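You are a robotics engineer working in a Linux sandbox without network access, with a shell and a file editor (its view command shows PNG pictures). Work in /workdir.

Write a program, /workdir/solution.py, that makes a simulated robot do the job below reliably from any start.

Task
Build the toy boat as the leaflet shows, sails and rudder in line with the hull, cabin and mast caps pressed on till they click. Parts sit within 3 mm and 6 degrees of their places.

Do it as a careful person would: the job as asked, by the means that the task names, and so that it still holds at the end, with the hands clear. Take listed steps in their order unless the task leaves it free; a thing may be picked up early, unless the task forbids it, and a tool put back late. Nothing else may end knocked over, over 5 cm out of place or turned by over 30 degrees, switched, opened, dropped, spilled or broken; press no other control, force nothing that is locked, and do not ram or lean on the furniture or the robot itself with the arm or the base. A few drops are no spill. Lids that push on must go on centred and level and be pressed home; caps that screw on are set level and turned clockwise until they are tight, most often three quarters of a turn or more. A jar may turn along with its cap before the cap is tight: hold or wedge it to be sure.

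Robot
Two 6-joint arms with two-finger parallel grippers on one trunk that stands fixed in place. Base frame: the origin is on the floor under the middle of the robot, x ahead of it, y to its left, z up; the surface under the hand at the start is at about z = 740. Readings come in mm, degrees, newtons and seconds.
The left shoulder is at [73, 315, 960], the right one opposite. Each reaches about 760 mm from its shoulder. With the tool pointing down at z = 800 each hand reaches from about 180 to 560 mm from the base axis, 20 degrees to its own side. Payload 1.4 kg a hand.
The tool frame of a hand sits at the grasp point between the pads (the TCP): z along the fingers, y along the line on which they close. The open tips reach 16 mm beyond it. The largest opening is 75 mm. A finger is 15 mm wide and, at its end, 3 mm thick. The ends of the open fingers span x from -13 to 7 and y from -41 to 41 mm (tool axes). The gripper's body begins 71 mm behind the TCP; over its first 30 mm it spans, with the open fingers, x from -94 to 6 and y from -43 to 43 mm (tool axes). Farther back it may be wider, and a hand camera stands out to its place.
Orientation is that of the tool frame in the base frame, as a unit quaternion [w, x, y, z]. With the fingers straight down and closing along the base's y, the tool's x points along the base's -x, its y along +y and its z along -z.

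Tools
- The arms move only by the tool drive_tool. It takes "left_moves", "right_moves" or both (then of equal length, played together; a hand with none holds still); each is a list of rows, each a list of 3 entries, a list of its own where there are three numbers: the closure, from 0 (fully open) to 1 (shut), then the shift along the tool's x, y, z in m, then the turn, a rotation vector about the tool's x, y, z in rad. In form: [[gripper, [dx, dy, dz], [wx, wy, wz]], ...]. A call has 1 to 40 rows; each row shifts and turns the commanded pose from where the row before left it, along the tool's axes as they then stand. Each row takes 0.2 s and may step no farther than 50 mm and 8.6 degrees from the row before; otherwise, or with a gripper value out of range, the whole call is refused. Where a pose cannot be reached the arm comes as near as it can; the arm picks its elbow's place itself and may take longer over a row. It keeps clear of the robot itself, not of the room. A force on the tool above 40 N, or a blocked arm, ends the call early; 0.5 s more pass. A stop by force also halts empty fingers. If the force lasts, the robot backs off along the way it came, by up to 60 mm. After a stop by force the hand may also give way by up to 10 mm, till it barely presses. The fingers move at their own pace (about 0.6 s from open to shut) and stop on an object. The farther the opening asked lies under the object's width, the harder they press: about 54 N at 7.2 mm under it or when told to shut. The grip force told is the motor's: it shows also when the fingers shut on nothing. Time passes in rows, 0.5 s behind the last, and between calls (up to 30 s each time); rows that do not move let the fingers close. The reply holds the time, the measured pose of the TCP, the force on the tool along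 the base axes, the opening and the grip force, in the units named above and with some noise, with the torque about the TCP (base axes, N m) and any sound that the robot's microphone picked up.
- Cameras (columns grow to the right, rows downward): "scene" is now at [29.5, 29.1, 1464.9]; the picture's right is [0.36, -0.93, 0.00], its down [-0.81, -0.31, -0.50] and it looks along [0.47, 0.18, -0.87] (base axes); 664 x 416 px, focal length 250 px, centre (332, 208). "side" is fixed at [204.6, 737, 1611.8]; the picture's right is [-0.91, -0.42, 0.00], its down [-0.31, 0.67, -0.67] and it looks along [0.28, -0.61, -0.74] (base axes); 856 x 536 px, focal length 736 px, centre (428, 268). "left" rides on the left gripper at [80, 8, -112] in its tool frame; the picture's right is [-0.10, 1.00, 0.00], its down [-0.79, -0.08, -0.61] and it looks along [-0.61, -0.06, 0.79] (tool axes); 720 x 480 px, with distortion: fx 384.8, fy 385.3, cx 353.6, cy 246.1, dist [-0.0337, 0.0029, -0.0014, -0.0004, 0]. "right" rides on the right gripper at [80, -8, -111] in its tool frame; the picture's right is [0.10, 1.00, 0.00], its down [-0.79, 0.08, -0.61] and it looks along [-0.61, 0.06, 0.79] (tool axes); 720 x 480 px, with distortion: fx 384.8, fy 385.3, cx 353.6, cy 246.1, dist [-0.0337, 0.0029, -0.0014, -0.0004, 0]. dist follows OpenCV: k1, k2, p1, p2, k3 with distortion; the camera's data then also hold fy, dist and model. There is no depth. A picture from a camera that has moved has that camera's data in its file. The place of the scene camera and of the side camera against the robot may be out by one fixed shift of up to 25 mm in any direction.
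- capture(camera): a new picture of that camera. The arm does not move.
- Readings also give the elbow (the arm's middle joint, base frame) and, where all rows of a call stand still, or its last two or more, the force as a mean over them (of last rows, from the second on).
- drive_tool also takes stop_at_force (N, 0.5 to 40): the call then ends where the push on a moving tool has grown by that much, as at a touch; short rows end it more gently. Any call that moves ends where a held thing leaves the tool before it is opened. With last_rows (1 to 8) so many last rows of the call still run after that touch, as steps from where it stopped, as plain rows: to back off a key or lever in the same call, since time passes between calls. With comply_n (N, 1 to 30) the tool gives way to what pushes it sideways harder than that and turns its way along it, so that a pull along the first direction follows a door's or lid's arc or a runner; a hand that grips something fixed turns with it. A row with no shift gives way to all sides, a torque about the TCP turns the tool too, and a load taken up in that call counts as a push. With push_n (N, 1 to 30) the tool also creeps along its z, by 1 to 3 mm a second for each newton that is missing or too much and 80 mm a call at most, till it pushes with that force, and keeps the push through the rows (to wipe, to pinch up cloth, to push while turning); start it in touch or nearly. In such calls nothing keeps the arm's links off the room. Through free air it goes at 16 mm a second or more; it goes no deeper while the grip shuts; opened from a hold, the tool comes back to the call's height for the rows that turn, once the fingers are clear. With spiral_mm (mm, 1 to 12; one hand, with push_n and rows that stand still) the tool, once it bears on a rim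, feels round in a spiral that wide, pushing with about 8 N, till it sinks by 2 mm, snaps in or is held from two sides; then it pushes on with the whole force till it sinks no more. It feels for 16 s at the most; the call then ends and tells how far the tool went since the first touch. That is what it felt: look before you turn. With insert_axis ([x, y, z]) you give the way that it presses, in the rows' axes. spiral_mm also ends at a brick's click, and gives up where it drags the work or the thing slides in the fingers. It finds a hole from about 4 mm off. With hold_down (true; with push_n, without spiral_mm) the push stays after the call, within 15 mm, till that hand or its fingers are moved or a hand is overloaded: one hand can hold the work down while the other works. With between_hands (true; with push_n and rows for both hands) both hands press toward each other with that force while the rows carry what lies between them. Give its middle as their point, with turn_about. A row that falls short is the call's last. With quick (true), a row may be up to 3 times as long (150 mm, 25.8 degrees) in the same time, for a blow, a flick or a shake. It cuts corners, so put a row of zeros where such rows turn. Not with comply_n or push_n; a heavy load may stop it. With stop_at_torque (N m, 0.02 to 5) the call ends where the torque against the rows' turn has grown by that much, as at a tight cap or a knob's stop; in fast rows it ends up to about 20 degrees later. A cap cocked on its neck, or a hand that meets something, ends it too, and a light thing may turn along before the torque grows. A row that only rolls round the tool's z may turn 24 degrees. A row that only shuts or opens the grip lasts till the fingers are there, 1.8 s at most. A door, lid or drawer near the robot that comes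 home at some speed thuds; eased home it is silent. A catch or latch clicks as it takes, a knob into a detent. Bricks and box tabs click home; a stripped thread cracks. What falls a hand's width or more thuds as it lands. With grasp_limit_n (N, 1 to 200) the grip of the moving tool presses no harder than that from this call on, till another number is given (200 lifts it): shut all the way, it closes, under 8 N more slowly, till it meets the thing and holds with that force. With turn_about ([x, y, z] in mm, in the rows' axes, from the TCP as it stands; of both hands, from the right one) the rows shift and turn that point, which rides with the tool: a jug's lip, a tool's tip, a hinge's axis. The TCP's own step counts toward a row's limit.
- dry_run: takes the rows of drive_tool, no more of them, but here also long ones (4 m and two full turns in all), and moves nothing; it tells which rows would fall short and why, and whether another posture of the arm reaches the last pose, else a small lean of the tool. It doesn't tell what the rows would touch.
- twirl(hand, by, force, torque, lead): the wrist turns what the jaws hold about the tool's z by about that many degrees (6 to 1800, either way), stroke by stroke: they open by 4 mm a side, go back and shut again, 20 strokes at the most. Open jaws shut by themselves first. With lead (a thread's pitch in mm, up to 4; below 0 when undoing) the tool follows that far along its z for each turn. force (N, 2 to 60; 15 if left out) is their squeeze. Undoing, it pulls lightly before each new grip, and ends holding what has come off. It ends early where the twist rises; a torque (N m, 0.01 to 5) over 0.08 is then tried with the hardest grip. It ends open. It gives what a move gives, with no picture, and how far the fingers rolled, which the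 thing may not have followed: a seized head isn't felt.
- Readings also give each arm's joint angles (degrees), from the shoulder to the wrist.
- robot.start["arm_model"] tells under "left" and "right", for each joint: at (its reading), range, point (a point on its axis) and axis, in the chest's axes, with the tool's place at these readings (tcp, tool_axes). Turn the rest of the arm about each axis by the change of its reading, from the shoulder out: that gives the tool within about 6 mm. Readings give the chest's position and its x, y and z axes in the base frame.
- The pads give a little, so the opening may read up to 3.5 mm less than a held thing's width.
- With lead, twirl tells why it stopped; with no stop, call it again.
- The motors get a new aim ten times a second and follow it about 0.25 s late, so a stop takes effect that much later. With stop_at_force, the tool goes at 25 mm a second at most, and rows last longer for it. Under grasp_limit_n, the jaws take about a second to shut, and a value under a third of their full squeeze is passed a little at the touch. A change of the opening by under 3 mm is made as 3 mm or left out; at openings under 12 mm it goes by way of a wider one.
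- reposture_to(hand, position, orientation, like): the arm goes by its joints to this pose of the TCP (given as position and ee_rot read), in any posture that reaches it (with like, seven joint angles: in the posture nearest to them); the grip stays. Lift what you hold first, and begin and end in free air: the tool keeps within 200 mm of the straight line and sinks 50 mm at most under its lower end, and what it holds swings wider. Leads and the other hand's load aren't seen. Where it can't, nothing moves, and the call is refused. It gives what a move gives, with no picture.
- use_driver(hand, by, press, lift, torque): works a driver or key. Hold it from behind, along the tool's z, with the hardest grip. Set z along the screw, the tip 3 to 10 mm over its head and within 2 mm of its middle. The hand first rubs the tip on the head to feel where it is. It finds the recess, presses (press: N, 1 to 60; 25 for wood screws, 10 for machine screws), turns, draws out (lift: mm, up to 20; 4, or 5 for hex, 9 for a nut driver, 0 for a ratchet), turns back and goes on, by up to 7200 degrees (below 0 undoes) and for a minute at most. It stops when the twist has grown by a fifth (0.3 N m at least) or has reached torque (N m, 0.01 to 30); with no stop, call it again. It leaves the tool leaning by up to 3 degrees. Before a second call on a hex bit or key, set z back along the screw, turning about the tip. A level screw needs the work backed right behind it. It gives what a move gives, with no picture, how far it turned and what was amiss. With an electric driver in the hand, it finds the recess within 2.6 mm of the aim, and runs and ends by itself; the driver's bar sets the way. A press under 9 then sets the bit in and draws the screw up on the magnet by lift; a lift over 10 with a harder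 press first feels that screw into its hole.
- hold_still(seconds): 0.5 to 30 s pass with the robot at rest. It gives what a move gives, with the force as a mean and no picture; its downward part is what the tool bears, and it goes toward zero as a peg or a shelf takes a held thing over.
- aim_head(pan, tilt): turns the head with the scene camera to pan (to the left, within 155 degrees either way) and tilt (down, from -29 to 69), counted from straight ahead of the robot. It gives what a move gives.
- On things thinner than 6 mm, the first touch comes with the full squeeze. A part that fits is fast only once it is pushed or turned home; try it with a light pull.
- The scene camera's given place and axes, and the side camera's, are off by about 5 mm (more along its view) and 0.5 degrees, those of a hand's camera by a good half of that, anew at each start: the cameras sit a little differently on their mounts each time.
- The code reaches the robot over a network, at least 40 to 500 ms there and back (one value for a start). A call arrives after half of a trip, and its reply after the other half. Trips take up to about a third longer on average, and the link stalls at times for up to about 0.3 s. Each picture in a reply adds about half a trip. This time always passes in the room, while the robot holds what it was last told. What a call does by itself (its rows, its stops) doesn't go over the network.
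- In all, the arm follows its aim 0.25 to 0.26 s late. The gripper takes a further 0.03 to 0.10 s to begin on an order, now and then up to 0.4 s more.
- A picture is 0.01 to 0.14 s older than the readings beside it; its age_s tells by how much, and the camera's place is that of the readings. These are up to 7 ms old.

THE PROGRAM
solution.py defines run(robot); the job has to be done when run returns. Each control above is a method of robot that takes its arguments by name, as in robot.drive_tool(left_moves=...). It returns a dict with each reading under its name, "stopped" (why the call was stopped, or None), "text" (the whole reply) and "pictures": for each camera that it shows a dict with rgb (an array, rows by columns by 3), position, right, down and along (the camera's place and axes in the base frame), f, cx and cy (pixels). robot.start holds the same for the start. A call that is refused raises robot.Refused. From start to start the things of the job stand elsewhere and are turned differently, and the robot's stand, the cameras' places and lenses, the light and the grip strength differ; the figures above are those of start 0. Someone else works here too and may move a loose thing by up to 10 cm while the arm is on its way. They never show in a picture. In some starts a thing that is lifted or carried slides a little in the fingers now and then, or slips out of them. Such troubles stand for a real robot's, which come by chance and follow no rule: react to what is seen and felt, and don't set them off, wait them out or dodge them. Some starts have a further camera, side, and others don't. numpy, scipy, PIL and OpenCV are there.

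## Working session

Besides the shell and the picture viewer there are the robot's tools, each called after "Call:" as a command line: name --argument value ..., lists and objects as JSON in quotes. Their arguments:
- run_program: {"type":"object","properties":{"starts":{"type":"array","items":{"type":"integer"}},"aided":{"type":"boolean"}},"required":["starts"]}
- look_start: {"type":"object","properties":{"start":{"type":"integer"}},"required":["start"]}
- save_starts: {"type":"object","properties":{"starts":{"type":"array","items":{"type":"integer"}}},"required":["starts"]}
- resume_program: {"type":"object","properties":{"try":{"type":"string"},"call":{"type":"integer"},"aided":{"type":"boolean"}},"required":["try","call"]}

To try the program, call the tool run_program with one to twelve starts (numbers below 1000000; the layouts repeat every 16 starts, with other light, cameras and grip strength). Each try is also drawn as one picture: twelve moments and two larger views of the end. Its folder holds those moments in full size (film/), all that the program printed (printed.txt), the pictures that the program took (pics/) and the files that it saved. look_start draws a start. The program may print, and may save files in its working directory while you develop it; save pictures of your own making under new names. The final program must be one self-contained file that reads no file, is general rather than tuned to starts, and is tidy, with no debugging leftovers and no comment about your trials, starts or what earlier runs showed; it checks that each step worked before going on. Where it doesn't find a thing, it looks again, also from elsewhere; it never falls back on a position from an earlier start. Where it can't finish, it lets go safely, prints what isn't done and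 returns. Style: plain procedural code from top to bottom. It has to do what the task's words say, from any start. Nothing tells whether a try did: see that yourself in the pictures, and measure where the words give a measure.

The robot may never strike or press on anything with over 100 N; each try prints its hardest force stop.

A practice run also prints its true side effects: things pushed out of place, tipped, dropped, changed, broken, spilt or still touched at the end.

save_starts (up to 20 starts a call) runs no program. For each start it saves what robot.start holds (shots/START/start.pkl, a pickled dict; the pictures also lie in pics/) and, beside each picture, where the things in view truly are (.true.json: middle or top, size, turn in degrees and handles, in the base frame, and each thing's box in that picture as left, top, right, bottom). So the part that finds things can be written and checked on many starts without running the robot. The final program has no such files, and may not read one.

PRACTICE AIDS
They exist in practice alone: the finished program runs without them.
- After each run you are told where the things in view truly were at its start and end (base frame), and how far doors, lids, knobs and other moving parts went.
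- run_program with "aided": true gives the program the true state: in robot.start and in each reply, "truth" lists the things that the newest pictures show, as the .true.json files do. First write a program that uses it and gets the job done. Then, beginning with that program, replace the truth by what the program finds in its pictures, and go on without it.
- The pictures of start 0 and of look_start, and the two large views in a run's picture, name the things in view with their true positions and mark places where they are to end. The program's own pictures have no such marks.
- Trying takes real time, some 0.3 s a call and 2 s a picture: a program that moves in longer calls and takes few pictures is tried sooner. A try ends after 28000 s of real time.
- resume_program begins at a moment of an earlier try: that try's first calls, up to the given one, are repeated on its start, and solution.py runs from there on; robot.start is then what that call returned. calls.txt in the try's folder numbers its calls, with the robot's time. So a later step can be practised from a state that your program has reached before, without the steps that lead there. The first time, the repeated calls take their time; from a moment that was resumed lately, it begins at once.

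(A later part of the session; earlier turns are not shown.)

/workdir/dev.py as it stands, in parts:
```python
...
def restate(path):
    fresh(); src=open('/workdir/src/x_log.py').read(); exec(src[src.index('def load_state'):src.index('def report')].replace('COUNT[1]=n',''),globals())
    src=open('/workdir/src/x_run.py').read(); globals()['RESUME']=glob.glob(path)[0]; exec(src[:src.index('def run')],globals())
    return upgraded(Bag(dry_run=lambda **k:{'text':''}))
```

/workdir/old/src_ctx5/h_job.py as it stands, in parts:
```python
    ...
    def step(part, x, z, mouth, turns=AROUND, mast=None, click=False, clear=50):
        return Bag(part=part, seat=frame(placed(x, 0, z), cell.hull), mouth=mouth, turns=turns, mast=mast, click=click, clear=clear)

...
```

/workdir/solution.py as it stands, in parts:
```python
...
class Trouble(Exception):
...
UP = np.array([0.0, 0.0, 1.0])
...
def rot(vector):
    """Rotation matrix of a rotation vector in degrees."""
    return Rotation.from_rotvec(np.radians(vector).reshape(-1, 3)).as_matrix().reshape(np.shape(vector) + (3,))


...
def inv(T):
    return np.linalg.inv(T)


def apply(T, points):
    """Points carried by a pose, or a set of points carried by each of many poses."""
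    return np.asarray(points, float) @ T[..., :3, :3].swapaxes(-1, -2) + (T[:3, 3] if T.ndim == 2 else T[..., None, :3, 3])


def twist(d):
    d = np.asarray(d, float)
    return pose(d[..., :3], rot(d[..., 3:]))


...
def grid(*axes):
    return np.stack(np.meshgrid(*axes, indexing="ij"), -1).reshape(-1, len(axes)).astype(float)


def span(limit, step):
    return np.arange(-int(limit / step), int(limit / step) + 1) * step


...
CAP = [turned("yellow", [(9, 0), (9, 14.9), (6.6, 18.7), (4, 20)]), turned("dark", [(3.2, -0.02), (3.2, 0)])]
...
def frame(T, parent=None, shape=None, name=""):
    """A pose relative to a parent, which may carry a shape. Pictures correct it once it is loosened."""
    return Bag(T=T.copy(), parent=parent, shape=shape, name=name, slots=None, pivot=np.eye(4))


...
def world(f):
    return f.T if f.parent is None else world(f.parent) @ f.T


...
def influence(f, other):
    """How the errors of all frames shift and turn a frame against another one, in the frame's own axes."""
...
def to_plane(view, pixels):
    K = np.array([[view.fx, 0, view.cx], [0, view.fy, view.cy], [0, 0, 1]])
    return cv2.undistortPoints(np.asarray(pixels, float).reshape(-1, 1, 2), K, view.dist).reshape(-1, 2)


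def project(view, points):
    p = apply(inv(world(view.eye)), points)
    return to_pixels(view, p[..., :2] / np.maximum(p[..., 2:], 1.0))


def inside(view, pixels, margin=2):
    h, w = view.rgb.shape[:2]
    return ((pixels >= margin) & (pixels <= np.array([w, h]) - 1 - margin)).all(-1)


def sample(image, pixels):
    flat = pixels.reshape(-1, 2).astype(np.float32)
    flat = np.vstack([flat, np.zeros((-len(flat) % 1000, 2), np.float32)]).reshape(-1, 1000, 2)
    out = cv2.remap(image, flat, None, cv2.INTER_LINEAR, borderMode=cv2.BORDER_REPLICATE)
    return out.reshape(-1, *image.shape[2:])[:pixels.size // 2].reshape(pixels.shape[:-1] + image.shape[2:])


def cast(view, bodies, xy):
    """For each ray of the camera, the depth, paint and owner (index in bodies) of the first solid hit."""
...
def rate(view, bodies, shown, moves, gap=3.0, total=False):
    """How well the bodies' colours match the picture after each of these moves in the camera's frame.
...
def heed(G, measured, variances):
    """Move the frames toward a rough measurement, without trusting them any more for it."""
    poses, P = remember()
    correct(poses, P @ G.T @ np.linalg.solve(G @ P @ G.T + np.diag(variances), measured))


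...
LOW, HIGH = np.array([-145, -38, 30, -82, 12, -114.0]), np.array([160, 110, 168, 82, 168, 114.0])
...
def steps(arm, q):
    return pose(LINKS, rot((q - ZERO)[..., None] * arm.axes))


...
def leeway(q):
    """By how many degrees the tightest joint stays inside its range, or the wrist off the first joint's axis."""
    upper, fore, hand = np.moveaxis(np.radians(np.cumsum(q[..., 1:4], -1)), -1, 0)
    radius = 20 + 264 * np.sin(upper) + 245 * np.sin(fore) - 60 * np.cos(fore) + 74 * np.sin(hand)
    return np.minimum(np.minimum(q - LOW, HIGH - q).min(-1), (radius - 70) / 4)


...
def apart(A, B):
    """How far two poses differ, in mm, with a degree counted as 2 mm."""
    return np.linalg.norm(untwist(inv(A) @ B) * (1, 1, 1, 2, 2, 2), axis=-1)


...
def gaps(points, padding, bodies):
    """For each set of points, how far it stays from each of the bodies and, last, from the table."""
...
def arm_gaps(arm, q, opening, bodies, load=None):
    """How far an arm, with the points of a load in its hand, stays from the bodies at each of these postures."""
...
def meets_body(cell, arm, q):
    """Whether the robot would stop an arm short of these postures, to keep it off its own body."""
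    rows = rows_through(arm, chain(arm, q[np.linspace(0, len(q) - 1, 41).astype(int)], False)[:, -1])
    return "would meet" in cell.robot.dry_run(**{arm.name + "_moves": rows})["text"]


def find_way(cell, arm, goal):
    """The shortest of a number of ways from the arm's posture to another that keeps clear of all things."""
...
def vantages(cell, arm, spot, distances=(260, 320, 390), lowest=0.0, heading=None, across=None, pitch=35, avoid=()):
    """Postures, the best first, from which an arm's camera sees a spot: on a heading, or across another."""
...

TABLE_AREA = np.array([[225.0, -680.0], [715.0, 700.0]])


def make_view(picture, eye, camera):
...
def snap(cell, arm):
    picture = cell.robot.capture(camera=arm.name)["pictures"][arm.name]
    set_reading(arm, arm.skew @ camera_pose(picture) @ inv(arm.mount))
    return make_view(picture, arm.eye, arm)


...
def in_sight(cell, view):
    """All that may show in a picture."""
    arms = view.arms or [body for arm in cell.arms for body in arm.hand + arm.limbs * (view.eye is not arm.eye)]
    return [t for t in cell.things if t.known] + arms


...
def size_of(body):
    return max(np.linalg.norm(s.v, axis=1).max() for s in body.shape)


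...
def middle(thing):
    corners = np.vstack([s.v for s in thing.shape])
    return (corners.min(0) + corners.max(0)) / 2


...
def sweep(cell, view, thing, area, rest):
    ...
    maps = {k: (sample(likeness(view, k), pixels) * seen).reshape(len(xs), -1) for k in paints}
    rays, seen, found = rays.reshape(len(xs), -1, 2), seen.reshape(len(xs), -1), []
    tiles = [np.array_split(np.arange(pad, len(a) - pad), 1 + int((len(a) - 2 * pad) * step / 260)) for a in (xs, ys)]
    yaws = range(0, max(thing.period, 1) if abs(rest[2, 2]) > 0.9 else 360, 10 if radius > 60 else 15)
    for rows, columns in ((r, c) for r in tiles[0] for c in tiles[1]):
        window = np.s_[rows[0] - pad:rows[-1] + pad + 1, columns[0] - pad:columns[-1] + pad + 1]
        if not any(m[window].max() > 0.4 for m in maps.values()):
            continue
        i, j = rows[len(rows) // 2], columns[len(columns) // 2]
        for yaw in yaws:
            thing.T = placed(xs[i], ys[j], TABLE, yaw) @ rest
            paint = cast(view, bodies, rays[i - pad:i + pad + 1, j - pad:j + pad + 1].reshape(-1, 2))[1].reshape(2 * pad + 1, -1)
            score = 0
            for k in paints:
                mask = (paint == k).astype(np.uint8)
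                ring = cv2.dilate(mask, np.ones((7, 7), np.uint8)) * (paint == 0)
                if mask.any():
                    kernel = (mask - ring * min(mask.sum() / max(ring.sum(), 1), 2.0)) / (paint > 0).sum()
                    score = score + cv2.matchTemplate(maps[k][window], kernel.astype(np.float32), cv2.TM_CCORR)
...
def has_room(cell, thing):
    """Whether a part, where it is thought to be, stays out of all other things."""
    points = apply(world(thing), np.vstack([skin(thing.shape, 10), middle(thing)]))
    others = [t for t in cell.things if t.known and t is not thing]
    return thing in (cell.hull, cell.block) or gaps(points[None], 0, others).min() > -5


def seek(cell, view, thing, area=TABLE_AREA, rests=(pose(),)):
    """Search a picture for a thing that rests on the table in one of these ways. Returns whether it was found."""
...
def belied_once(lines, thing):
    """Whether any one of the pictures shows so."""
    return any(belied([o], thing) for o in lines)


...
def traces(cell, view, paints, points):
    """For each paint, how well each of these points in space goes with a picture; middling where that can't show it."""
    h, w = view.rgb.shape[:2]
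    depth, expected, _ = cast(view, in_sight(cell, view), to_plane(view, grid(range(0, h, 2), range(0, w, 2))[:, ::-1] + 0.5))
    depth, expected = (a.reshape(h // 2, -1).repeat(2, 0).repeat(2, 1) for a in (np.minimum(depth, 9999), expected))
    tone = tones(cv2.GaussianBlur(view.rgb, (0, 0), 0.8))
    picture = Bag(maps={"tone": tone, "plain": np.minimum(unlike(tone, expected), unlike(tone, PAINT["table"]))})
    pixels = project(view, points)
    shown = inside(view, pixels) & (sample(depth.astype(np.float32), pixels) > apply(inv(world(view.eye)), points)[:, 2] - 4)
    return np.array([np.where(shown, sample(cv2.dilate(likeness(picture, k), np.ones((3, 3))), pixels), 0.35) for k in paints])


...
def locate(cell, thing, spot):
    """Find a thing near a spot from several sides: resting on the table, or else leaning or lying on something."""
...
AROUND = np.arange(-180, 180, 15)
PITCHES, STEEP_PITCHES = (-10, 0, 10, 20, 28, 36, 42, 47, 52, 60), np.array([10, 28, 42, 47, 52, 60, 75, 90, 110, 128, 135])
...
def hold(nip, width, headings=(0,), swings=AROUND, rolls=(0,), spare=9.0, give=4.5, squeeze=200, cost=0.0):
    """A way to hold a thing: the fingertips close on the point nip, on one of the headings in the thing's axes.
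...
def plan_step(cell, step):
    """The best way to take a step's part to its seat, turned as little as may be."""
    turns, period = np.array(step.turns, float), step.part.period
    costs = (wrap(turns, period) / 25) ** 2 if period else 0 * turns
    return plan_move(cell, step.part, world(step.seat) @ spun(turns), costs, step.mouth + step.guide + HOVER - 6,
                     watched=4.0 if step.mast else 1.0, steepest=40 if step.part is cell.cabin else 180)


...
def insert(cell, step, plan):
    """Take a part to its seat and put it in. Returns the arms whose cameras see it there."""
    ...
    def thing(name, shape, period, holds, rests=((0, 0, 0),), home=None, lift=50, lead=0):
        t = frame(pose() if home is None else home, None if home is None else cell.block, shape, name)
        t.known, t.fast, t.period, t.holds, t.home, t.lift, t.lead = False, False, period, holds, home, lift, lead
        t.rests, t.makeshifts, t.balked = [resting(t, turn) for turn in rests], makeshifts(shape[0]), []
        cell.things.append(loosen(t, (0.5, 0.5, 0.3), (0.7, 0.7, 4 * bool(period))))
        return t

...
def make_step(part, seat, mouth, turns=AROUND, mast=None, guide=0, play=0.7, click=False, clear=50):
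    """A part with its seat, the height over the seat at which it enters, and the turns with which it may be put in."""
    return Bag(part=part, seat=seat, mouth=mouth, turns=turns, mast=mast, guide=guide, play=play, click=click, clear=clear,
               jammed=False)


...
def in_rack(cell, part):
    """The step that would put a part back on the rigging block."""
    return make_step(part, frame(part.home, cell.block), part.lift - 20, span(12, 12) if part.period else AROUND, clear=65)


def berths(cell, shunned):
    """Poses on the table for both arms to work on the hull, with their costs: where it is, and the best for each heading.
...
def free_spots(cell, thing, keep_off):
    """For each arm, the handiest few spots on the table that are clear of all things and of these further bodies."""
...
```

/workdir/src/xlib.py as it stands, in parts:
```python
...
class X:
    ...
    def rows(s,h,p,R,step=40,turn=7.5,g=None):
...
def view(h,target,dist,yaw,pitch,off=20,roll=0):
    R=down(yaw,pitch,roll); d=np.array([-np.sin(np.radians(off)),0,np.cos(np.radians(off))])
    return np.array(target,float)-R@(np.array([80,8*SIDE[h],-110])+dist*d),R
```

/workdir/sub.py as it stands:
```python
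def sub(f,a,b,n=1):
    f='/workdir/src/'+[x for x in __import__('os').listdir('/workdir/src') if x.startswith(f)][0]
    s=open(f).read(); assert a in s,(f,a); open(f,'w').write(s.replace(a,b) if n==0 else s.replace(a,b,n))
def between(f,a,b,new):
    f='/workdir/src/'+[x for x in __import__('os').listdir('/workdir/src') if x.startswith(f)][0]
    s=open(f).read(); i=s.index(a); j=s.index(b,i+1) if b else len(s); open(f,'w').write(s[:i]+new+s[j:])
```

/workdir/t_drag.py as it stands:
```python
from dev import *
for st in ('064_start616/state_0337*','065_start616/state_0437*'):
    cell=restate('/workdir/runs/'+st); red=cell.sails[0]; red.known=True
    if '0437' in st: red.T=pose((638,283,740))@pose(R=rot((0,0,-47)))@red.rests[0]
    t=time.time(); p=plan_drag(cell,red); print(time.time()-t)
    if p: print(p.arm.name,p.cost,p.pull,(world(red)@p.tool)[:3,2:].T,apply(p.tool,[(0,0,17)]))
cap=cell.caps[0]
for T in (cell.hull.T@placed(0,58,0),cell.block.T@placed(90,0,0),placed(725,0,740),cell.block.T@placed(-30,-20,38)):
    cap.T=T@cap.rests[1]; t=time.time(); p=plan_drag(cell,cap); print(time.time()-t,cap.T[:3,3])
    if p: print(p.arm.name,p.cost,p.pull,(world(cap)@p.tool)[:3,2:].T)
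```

```bash
cd /workdir && cat final.py && grep -n '.\{121,\}' src/[a-h]_*.py | grep -v "note(" | sed 's/src\///'
```

```text
import glob,re,ast,builtins
head='''"""Builds the toy boat of the leaflet.

All parts are known by their shapes and colours. The shapes are fitted to the pictures, and one joint estimate holds
where the parts are and how far the arms and cameras are from their readings. Each part is picked and put in by sight,
looked at in its seat, and found and fitted anew if it has slipped or sits wrong.
"""

'''
s='\n\n\n'.join(open(f).read().strip() for f in sorted(glob.glob('/workdir/src/[a-h]_*.py')))+'\n'
s=head+re.sub(r'(?m)^ *note\(.*\n','',s)
s=s.replace('''    lines = fit([(view, bodies, in_sight(cell, view)) for view in views],
                max((reaches_for(view, bodies) for view in views), key=len))
    return lines
''','''    return fit([(view, bodies, in_sight(cell, view)) for view in views],
               max((reaches_for(view, bodies) for view in views), key=len))
''')
tree=ast.parse(s); open('/workdir/solution.py','w').write(s)
loads={n.id for n in ast.walk(tree) if isinstance(n,ast.Name) and isinstance(n.ctx,ast.Load)}
top={n.name for n in tree.body if isinstance(n,(ast.FunctionDef,ast.ClassDef))}|{t.id for n in tree.body if isinstance(n,ast.Assign) for x in n.targets for t in ast.walk(x) if isinstance(t,ast.Name)}
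print('unused top:',top-loads-{'run'})
for f in (n for n in tree.body if isinstance(n,ast.FunctionDef)):
    st={n.id for n in ast.walk(f) if isinstance(n,ast.Name) and isinstance(n.ctx,ast.Store)}|{a.arg for a in ast.walk(f) if isinstance(a,ast.arg)}|{n.name for n in ast.walk(f) if isinstance(n,(ast.FunctionDef,ast.ExceptHandler)) and n is not f and n.name}
    ld={n.id for n in ast.walk(f) if isinstance(n,ast.Name) and isinstance(n.ctx,ast.Load)}
    if st-ld-{'_'}: print('unused in',f.name,st-ld-{'_'})
    if ld-st-top-set(dir(builtins))-{'np','cv2','re','Rotation'}: print('undefined in',f.name,ld-st-top-set(dir(builtins))-{'np','cv2','re','Rotation'})
print(len(s.split('\n')),'lines; longest',max(map(len,s.split('\n'))), 'note' in re.findall(r'\bnote\b(?=\()',s))
a_geom.py:58:    return np.asarray(points, float) @ T[..., :3, :3].swapaxes(-1, -2) + (T[:3, 3] if T.ndim == 2 else T[..., None, :3, 3])
b_shapes.py:56:CABIN += [plate("dark", [(x + 3.7 * np.cos(a), 9.2 + 3.7 * np.sin(a)) for a in np.radians(range(0, 360, 30))], 21.1, 0.5)
b_shapes.py:68:    cuts = [(16.5, 5.7, -4.8, 0.1, 2.8), (3.9, 5.8, -16.9, 0.1, 5.1), (-8, 5.9, -27, 0.7, 7.2), (-45.7, 6.2, -61.4, 3.1, 21.9),
c_fit.py:243:        lines = [outline(view, body, shown, 3.0 if reach < 5 else 5.0) for view, fitted, shown in jobs for body in fitted]
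c_fit.py:319:    heed(influence(view.eye, None), -turns[rate(view, bodies, shown, twist(turns), 4.0).argmax()], [9, 9, 9, 0.1, 0.1, 0.5])
e_plan.py:33:        close = np.flatnonzero(((flat > corners.min(1)[:, None] - near) & (flat < corners.max(1)[:, None] + near)).all(0))
e_plan.py:105:            vias = np.clip(joints_for(arm, raised(tools, level - heights)) + np.array([0, -back, back, 0, 0, 0]), LOW, HIGH)
e_plan.py:116:        if leeway(q).min() > min(leeway(ends).min(), 0) - 2 and (arm_gaps(arm, q, opening, bodies, load) >= needed).all():
e_plan.py:188:    cost = ((options[:, 1] - pitch) / 35) ** 2 + options[:, 2] / 200 + 2 / np.maximum(leeway(q), 1) + 3 * np.abs(options[:, 3])
f_look.py:110:            paint = cast(view, bodies, rays[i - pad:i + pad + 1, j - pad:j + pad + 1].reshape(-1, 2))[1].reshape(2 * pad + 1, -1)
f_look.py:120:                found += [(score[a, b], placed(xs[rows[a]], ys[columns[b]], TABLE, yaw) @ rest) for a, b in np.argwhere(peaks)]
f_look.py:124:        if len(best) < 4 and score > 0.6 * (best[0][0] if best else 0) and all(apart(T, other) > 50 for _, other in best):
f_look.py:209:        swayed = [mast for mast in cell.masts if mast.parent is cell.hull and belied_once(lines, family(cell, mast)[-1])]
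f_look.py:319:            go_look(cell, arm, spot, distances=(330, 400, 470, 560), lowest=985, heading=bearing(arm, spot) + swing, pitch=pitch)
f_look.py:339:        view.arms = [frame(world(body), None, body.shape, body.name) for body in in_sight(cell, view) if body not in cell.things]
f_look.py:348:    depth, expected, _ = cast(view, in_sight(cell, view), to_plane(view, grid(range(0, h, 2), range(0, w, 2))[:, ::-1] + 0.5))
f_look.py:353:    shown = inside(view, pixels) & (sample(depth.astype(np.float32), pixels) > apply(inv(world(view.eye)), points)[:, 2] - 4)
f_look.py:354:    return np.array([np.where(shown, sample(cv2.dilate(likeness(picture, k), np.ones((3, 3))), pixels), 0.35) for k in paints])
f_look.py:373:    T = pose(cells[chance.choice(len(cells), 20000, p=weights / weights.sum())], Rotation.random(20000, chance).as_matrix())
f_look.py:377:        moves = chance.normal(0, stride, (len(T), 10, 6)) * np.repeat([size_of(thing) / 9, 20], 3) * (np.arange(10) > 0)[:, None]
f_look.py:383:        if len(best) < 10 and all(np.abs((one - two)[:3, axes]).max() > 0.4 or np.abs(one - two).max() > 15 for two in best):
f_look.py:396:        return share * good ** 0.3 * (good >= 20 and share > 0.7 and not belied_once(lines, thing) and has_room(cell, thing))
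f_look.py:425:            if go_look(cell, arm, spot, distances=(330, 400, 470, 560), lowest=985, heading=bearing(arm, spot), pitch=0):
f_look.py:426:                if seek(cell, snap(cell, arm), thing, rests=thing.rests) and locate(cell, thing, apply(thing.T, middle(thing))):
g_hand.py:5:PITCHES, STEEP_PITCHES = (-10, 0, 10, 20, 28, 36, 42, 47, 52, 60), np.array([10, 28, 42, 47, 52, 60, 75, 90, 110, 128, 135])
g_hand.py:80:            total = taking[able, None] + thing.balked.count(arm) + costs + (np.maximum.accumulate(leaving, 1) if in_turn else leaving)
g_hand.py:171:    """Places for the fingertips on or beside a thing's points, and for each how badly they would draw it on each heading."""
g_hand.py:296:    keys = np.array([(0, 0, 4, 0, 0, 0), (2.5, 2.5, 5, 7, 7, 0.5), (2.5, 2.5, -2.2, 7, 7, 0.5), (-6, -6, -2.2, 7, 7, 0.5),
g_hand.py:299:    paths = np.array([world(seat) @ pose((22 * x, 17 * y, step.mouth) + keys[:, :3] * (x, y, 1), rot(keys[:, 3:] * (-y, x, -x * y)))
g_hand.py:326:        if step.mouth - 2.5 < off.height < step.mouth + 8 + step.guide and not stuck and variances[1] > 0.5 and abs(line @ sight) > 0.7:
h_job.py:6:    cell = Bag(robot=robot, arms=[make_arm(robot, "left", 1), make_arm(robot, "right", -1)], things=[], moved=0.0, interim=False)
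h_job.py:26:    cell.caps = [thing("mast cap", CAP, 0, [hold((0, 0, 12.5), 18), hold((0, 0, 8), 18, cost=9)], (standing, lying, overturned)) for _ in range(2)]
h_job.py:32:                        twist((19.7, y, BLOCK_TOP, 0, -1.3, 0)), lift=55) for paint, y in (("red", 52.6), ("white", 2.7))]
h_job.py:35:               hold((-30, 0, 12.5), 11.8, [180], span(21, 7), (-23, -18, -12, -6, 6, 12, 18, 23), spare=19, squeeze=25, cost=3)]
h_job.py:44:    return Bag(part=part, seat=seat, mouth=mouth, turns=turns, mast=mast, guide=guide, play=play, click=click, clear=clear,
h_job.py:57:             make_step(cell.rudder, at(RUDDER_X, DECK), 20, span(24, 12)), make_step(cell.ring, at(BOLLARD_X, DECK), 18)]
h_job.py:65:    return make_step(part, frame(part.home, cell.block), part.lift - 20, span(12, 12) if part.period else AROUND, clear=65)
h_job.py:69:    """Poses on the table for both arms to work on the hull, with their costs: where it is, and the best for each heading.
h_job.py:77:    to_left, to_right = (np.linalg.norm(points - arm.stand[:3, 3] * (1, 1, 0) - TABLE * UP, axis=-1) for arm in cell.arms)
h_job.py:85:    cost += (2.5 * (gap[:, 1:-1] < 30) + np.where(gap[:, 1:-1] < 54, [np.inf if t in shunned else 0.7 for t in loose], 0)).sum(1)
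h_job.py:101:    gap = gaps(spots[:, None] + np.clip(radius, 25, 70) * grid([-1, 0, 1], [-1, 0, 1], [0]) + 15 * UP, 0, bodies)[:, :-1].min(1)
h_job.py:109:    """What it would cost to take a part to its seat if it lay at this pose: at once, by its rack, or with the hull moved."""
```

```bash
cd /workdir && cp -r src /tmp/src_before && python - <<'E'
from sub import *
import glob
def brk(f,at):
    path=glob.glob(f'/workdir/src/{f}*')[0]; L=open(path).read().split('\n')
    hits=[i for i,l in enumerate(L) if len(l)>120 and at in l]; assert len(hits)==1,(f,at,hits)
    l=L[hits[0]]; k=l.index(at); st=[]
    for j,c in enumerate(l[:k]):
        if c in '([{': st.append(j)
        elif c in ')]}' and st: st.pop()
    assert st,(f,at)
    L[hits[0]]=l[:k].rstrip()+'\n'+' '*(st[-1]+1)+l[k:]; open(path,'w').write('\n'.join(L))
sub('a_','''    return np.asarray(points, float) @ T[..., :3, :3].swapaxes(-1, -2) + (T[:3, 3] if T.ndim == 2 else T[..., None, :3, 3])''',
'''    origin = T[:3, 3] if T.ndim == 2 else T[..., None, :3, 3]
    return np.asarray(points, float) @ T[..., :3, :3].swapaxes(-1, -2) + origin''')
sub('b_','''range(0, 360, 30))], 21.1, 0.5)
          for x in''','''range(0, 360, 30))],
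                21.1, 0.5) for x in''')
sub('b_',''' (-45.7, 6.2, -61.4, 3.1, 21.9),
            (-66''','''
            (-45.7, 6.2, -61.4, 3.1, 21.9), (-66''')
brk('c_','for view, fitted, shown in jobs')
sub('c_','''    heed(influence(view.eye, None), -turns[rate(view, bodies, shown, twist(turns), 4.0).argmax()], [9''','''    best = turns[rate(view, bodies, shown, twist(turns), 4.0).argmax()]
    heed(influence(view.eye, None), -best, [9''')
sub('e_','''        close = np.flatnonzero(((flat > corners.min(1)[:, None] - near) & (flat < corners.max(1)[:, None] + near)).all(0))''',
'''        low, high = corners.min(1)[:, None] - near, corners.max(1)[:, None] + near
        close = np.flatnonzero(((flat > low) & (flat < high)).all(0))''')
sub('e_','+ np.array([0, -back, back, 0, 0, 0]), LOW','+ (0, -back, back, 0, 0, 0), LOW')
sub('e_','''        if leeway(q).min() > min(leeway(ends).min(), 0) - 2 and (arm_gaps(arm, q, opening, bodies, load) >= needed).all():
            if not meets_body(cell, arm, q):''','''        if leeway(q).min() > min(leeway(ends).min(), 0) - 2:
            if (arm_gaps(arm, q, opening, bodies, load) >= needed).all() and not meets_body(cell, arm, q):''')
sub('e_',''' + 2 / np.maximum(leeway(q), 1) + 3 * np.abs(options[:, 3])''',''' + 2 / np.maximum(leeway(q), 1)
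    cost += 3 * np.abs(options[:, 3])''')
sub('f_','''        i, j = rows[len(rows) // 2], columns[len(columns) // 2]
''','''        i, j = rows[len(rows) // 2], columns[len(columns) // 2]
        patch = rays[i - pad:i + pad + 1, j - pad:j + pad + 1].reshape(-1, 2)
''')
sub('f_','cast(view, bodies, rays[i - pad:i + pad + 1, j - pad:j + pad + 1].reshape(-1, 2))[1]','cast(view, bodies, patch)[1]')
brk('f_','for a, b in np.argwhere(peaks)')
sub('f_','''        if len(best) < 4 and score > 0.6 * (best[0][0] if best else 0) and all(apart(T, other) > 50 for _, other in best):
            best.append((score, T))''','''        if len(best) < 4 and score > 0.6 * (best[0][0] if best else 0):
            if all(apart(T, rival) > 50 for _, rival in best):
                best.append((score, T))''')
brk('f_','if mast.parent is cell.hull and belied_once')
sub('f_','TABLE_AREA = np.array([[225.0, -680.0], [715.0, 700.0]])\n','TABLE_AREA = np.array([[225.0, -680.0], [715.0, 700.0]])\nAFAR = (330, 400, 470, 560)\n')
sub('f_','distances=(330, 400, 470, 560)','distances=AFAR',0)
brk('f_','for body in in_sight(cell, view) if body not in cell.things')
sub('f_','''    depth, expected, _ = cast(view, in_sight(cell, view), to_plane(view, grid(range(0, h, 2), range(0, w, 2))[:, ::-1] + 0.5))''',
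'''    rays = to_plane(view, grid(range(0, h, 2), range(0, w, 2))[:, ::-1] + 0.5)
    depth, expected, _ = cast(view, in_sight(cell, view), rays)''')
sub('f_','''    pixels = project(view, points)
    shown = inside(view, pixels) & (sample(depth.astype(np.float32), pixels) > apply(inv(world(view.eye)), points)[:, 2] - 4)''',
'''    pixels, distance = project(view, points), apply(inv(world(view.eye)), points)[:, 2]
    shown = inside(view, pixels) & (sample(depth.astype(np.float32), pixels) > distance - 4)''')
brk('f_','for k in paints])')
brk('f_','Rotation.random(20000')
sub('f_','''np.repeat([size_of(thing) / 9, 20], 3) * (np.arange(10) > 0)[:, None]
''','''np.repeat([size_of(thing) / 9, 20], 3)
        moves[:, 0] = 0
''')
brk('f_','for two in best):')
sub('f_','''        return share * good ** 0.3 * (good >= 20 and share > 0.7 and not belied_once(lines, thing) and has_room(cell, thing))''',
'''        credible = good >= 20 and share > 0.7 and not belied_once(lines, thing) and has_room(cell, thing)
        return share * good ** 0.3 * credible''')
sub('f_','''                if seek(cell, snap(cell, arm), thing, rests=thing.rests) and locate(cell, thing, apply(thing.T, middle(thing))):''',
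'''                glimpsed = seek(cell, snap(cell, arm), thing, rests=thing.rests)
                if glimpsed and locate(cell, thing, apply(thing.T, middle(thing))):''')
sub('g_','PITCHES, STEEP_PITCHES = (-10, 0, 10, 20, 28, 36, 42, 47, 52, 60), np','PITCHES = (-10, 0, 10, 20, 28, 36, 42, 47, 52, 60)\nSTEEP_PITCHES = np')
sub('g_',''' + costs + (np.maximum.accumulate(leaving, 1) if in_turn else leaving)''',''' + costs
            total = total + (np.maximum.accumulate(leaving, 1) if in_turn else leaving)''')
sub('g_',"Places for the fingertips on or beside a thing's points, and for each how badly they would draw it on each heading.","Places for the fingertips on or beside a thing's points, and how badly they would draw it on each heading.")
sub('g_',''' (-6, -6, -2.2, 7, 7, 0.5),
                     (-6''','''
                     (-6, -6, -2.2, 7, 7, 0.5), (-6''')
sub('g_','''step.mouth) + keys[:, :3] * (x, y, 1), rot(keys[:, 3:] * (-y, x, -x * y)))
''','''step.mouth) + keys[:, :3] * (x, y, 1),
                                         rot(keys[:, 3:] * (-y, x, -x * y)))
''')
sub('g_','''        if step.mouth - 2.5 < off.height < step.mouth + 8 + step.guide and not stuck and variances[1] > 0.5 and abs(line @ sight) > 0.7:''',
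'''        at_mouth = step.mouth - 2.5 < off.height < step.mouth + 8 + step.guide
        if at_mouth and not stuck and variances[1] > 0.5 and abs(line @ sight) > 0.7:''')
brk('h_','things=[], moved=0.0')
sub('h_','''    cell.caps = [thing("mast cap", CAP, 0, [hold((0, 0, 12.5), 18), hold((0, 0, 8), 18, cost=9)], (standing, lying, overturned)) for _ in range(2)]''',
'''    by_side = [hold((0, 0, 12.5), 18), hold((0, 0, 8), 18, cost=9)]
    cell.caps = [thing("mast cap", CAP, 0, by_side, (standing, lying, overturned)) for _ in range(2)]''')
sub('h_',''', lift=55) for paint, y in''',''', lift=55)
                  for paint, y in''')
brk('h_','spare=19, squeeze=25')
sub('h_','''click=click, clear=clear,
               jammed''','''click=click,
               clear=clear, jammed''')
sub('h_','''span(24, 12)), make_step(cell.ring''','''span(24, 12)),
             make_step(cell.ring''')
sub('h_','''    return make_step(part, frame(part.home, cell.block), part.lift - 20, span(12, 12) if part.period else AROUND, clear=65)''',
'''    turns = span(12, 12) if part.period else AROUND
    return make_step(part, frame(part.home, cell.block), part.lift - 20, turns, clear=65)''')
sub('h_',"Poses on the table for both arms to work on the hull, with their costs: where it is, and the best for each heading.","Poses for both arms to work on the hull, with their costs: where it is, and the best for each heading.")
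brk('h_','for arm in cell.arms)')
sub('h_','''    cost += (2.5 * (gap[:, 1:-1] < 30) + np.where(gap[:, 1:-1] < 54, [np.inf if t in shunned else 0.7 for t in loose], 0)).sum(1)''',
'''    nuisance = [np.inf if t in shunned else 0.7 for t in loose]
    cost += (2.5 * (gap[:, 1:-1] < 30) + np.where(gap[:, 1:-1] < 54, nuisance, 0)).sum(1)''')
sub('h_','''    gap = gaps(spots[:, None] + np.clip(radius, 25, 70) * grid([-1, 0, 1], [-1, 0, 1], [0]) + 15 * UP, 0, bodies)[:, :-1].min(1)''',
'''    patches = spots[:, None] + np.clip(radius, 25, 70) * grid([-1, 0, 1], [-1, 0, 1], [0]) + 15 * UP
    gap = gaps(patches, 0, bodies)[:, :-1].min(1)''')
sub('h_',"What it would cost to take a part to its seat if it lay at this pose: at once, by its rack, or with the hull moved.","What it would cost to take a part to its seat from this pose: at once, by its rack, or with the hull moved.")
E
python final.py; grep -n '.\{121,\}' solution.py; python t_616.py | grep "^("; python t_drag.py | head -4; python - <<'E'
import sys; sys.path.insert(0,'/workdir')
from dev import *
import glob
cell=restate(sorted(glob.glob('/workdir/runs/061_start539/state_*_survey.pkl'))[0])
T,c=berths(cell,()); print(len(T),c.min())
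p=plan_step(cell,cell.steps[0]); print(p and p.cost); print(list(free_spots(cell,cell.ring,()))[:1]); print(in_rack(cell,cell.sails[0]).turns)
arm=cell.arms[0]; q=next(vantages(cell,arm,world(cell.hull)[:3,3])); print(len(find_way(cell,arm,q)))
E
```

```text
unused top: set()
2125 lines; longest 121 False
1667:                     (-6, -6, -2.2, 7, 7, 0.5), (-6, -6, -2.7, 7, 0, 0.5), (-3, -6, -4.5, 0, 0, 0), (0, 0, -6, 0, 0, 0)])
(320, 324, 328) True [641.28 333.41 765.34] 90.17949625422968 5.457683563232422
(344, 348, 352) True [639.74 332.91 765.65] 90.14438754396312 6.392183065414429
(368, 372, 376) True [639.7  333.17 766.44] 90.15518122061849 6.464855432510376
(1440, 1444, 1448) True [640.28 333.14 765.89] 90.19758816033864 6.231719493865967
2.2145607471466064
left 14.230063932181377 [  0. -90.   0.] [[  0.35   0.35  -0.87]
 [634.08 376.29 758.72]] [[-64.1   37.84  86.14]]
1.6474812030792236
25 8.194159523767846
2.197467060954926
[(array([465., 250., 740.]), np.float64(2.6764491550685072))]
[-12   0  12]Traceback (most recent call last):
  File "<stdin>", line 7, in <module>
StopIteration
```

```bash
cd /workdir && python - <<'E'
from sub import *
sub('g_',''' (-3, -6, -4.5, 0, 0, 0), (0, 0, -6, 0, 0, 0)])''','''
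                     (-3, -6, -4.5, 0, 0, 0), (0, 0, -6, 0, 0, 0)])''')
from dev import *
import glob
cell=restate(sorted(glob.glob('/workdir/runs/061_start539/state_*_survey.pkl'))[0])
arm=cell.arms[0]; q=next(vantages(cell,arm,world(cell.hull)[:3,3]+60*UP)); print(len(find_way(cell,arm,q)))
E
python final.py && cp solution.py old/final_4.py && diff old/final_3.py solution.py | grep -c '^[<>]'
```

```text
2
unused top: set()
2126 lines; longest 120 False
191
```

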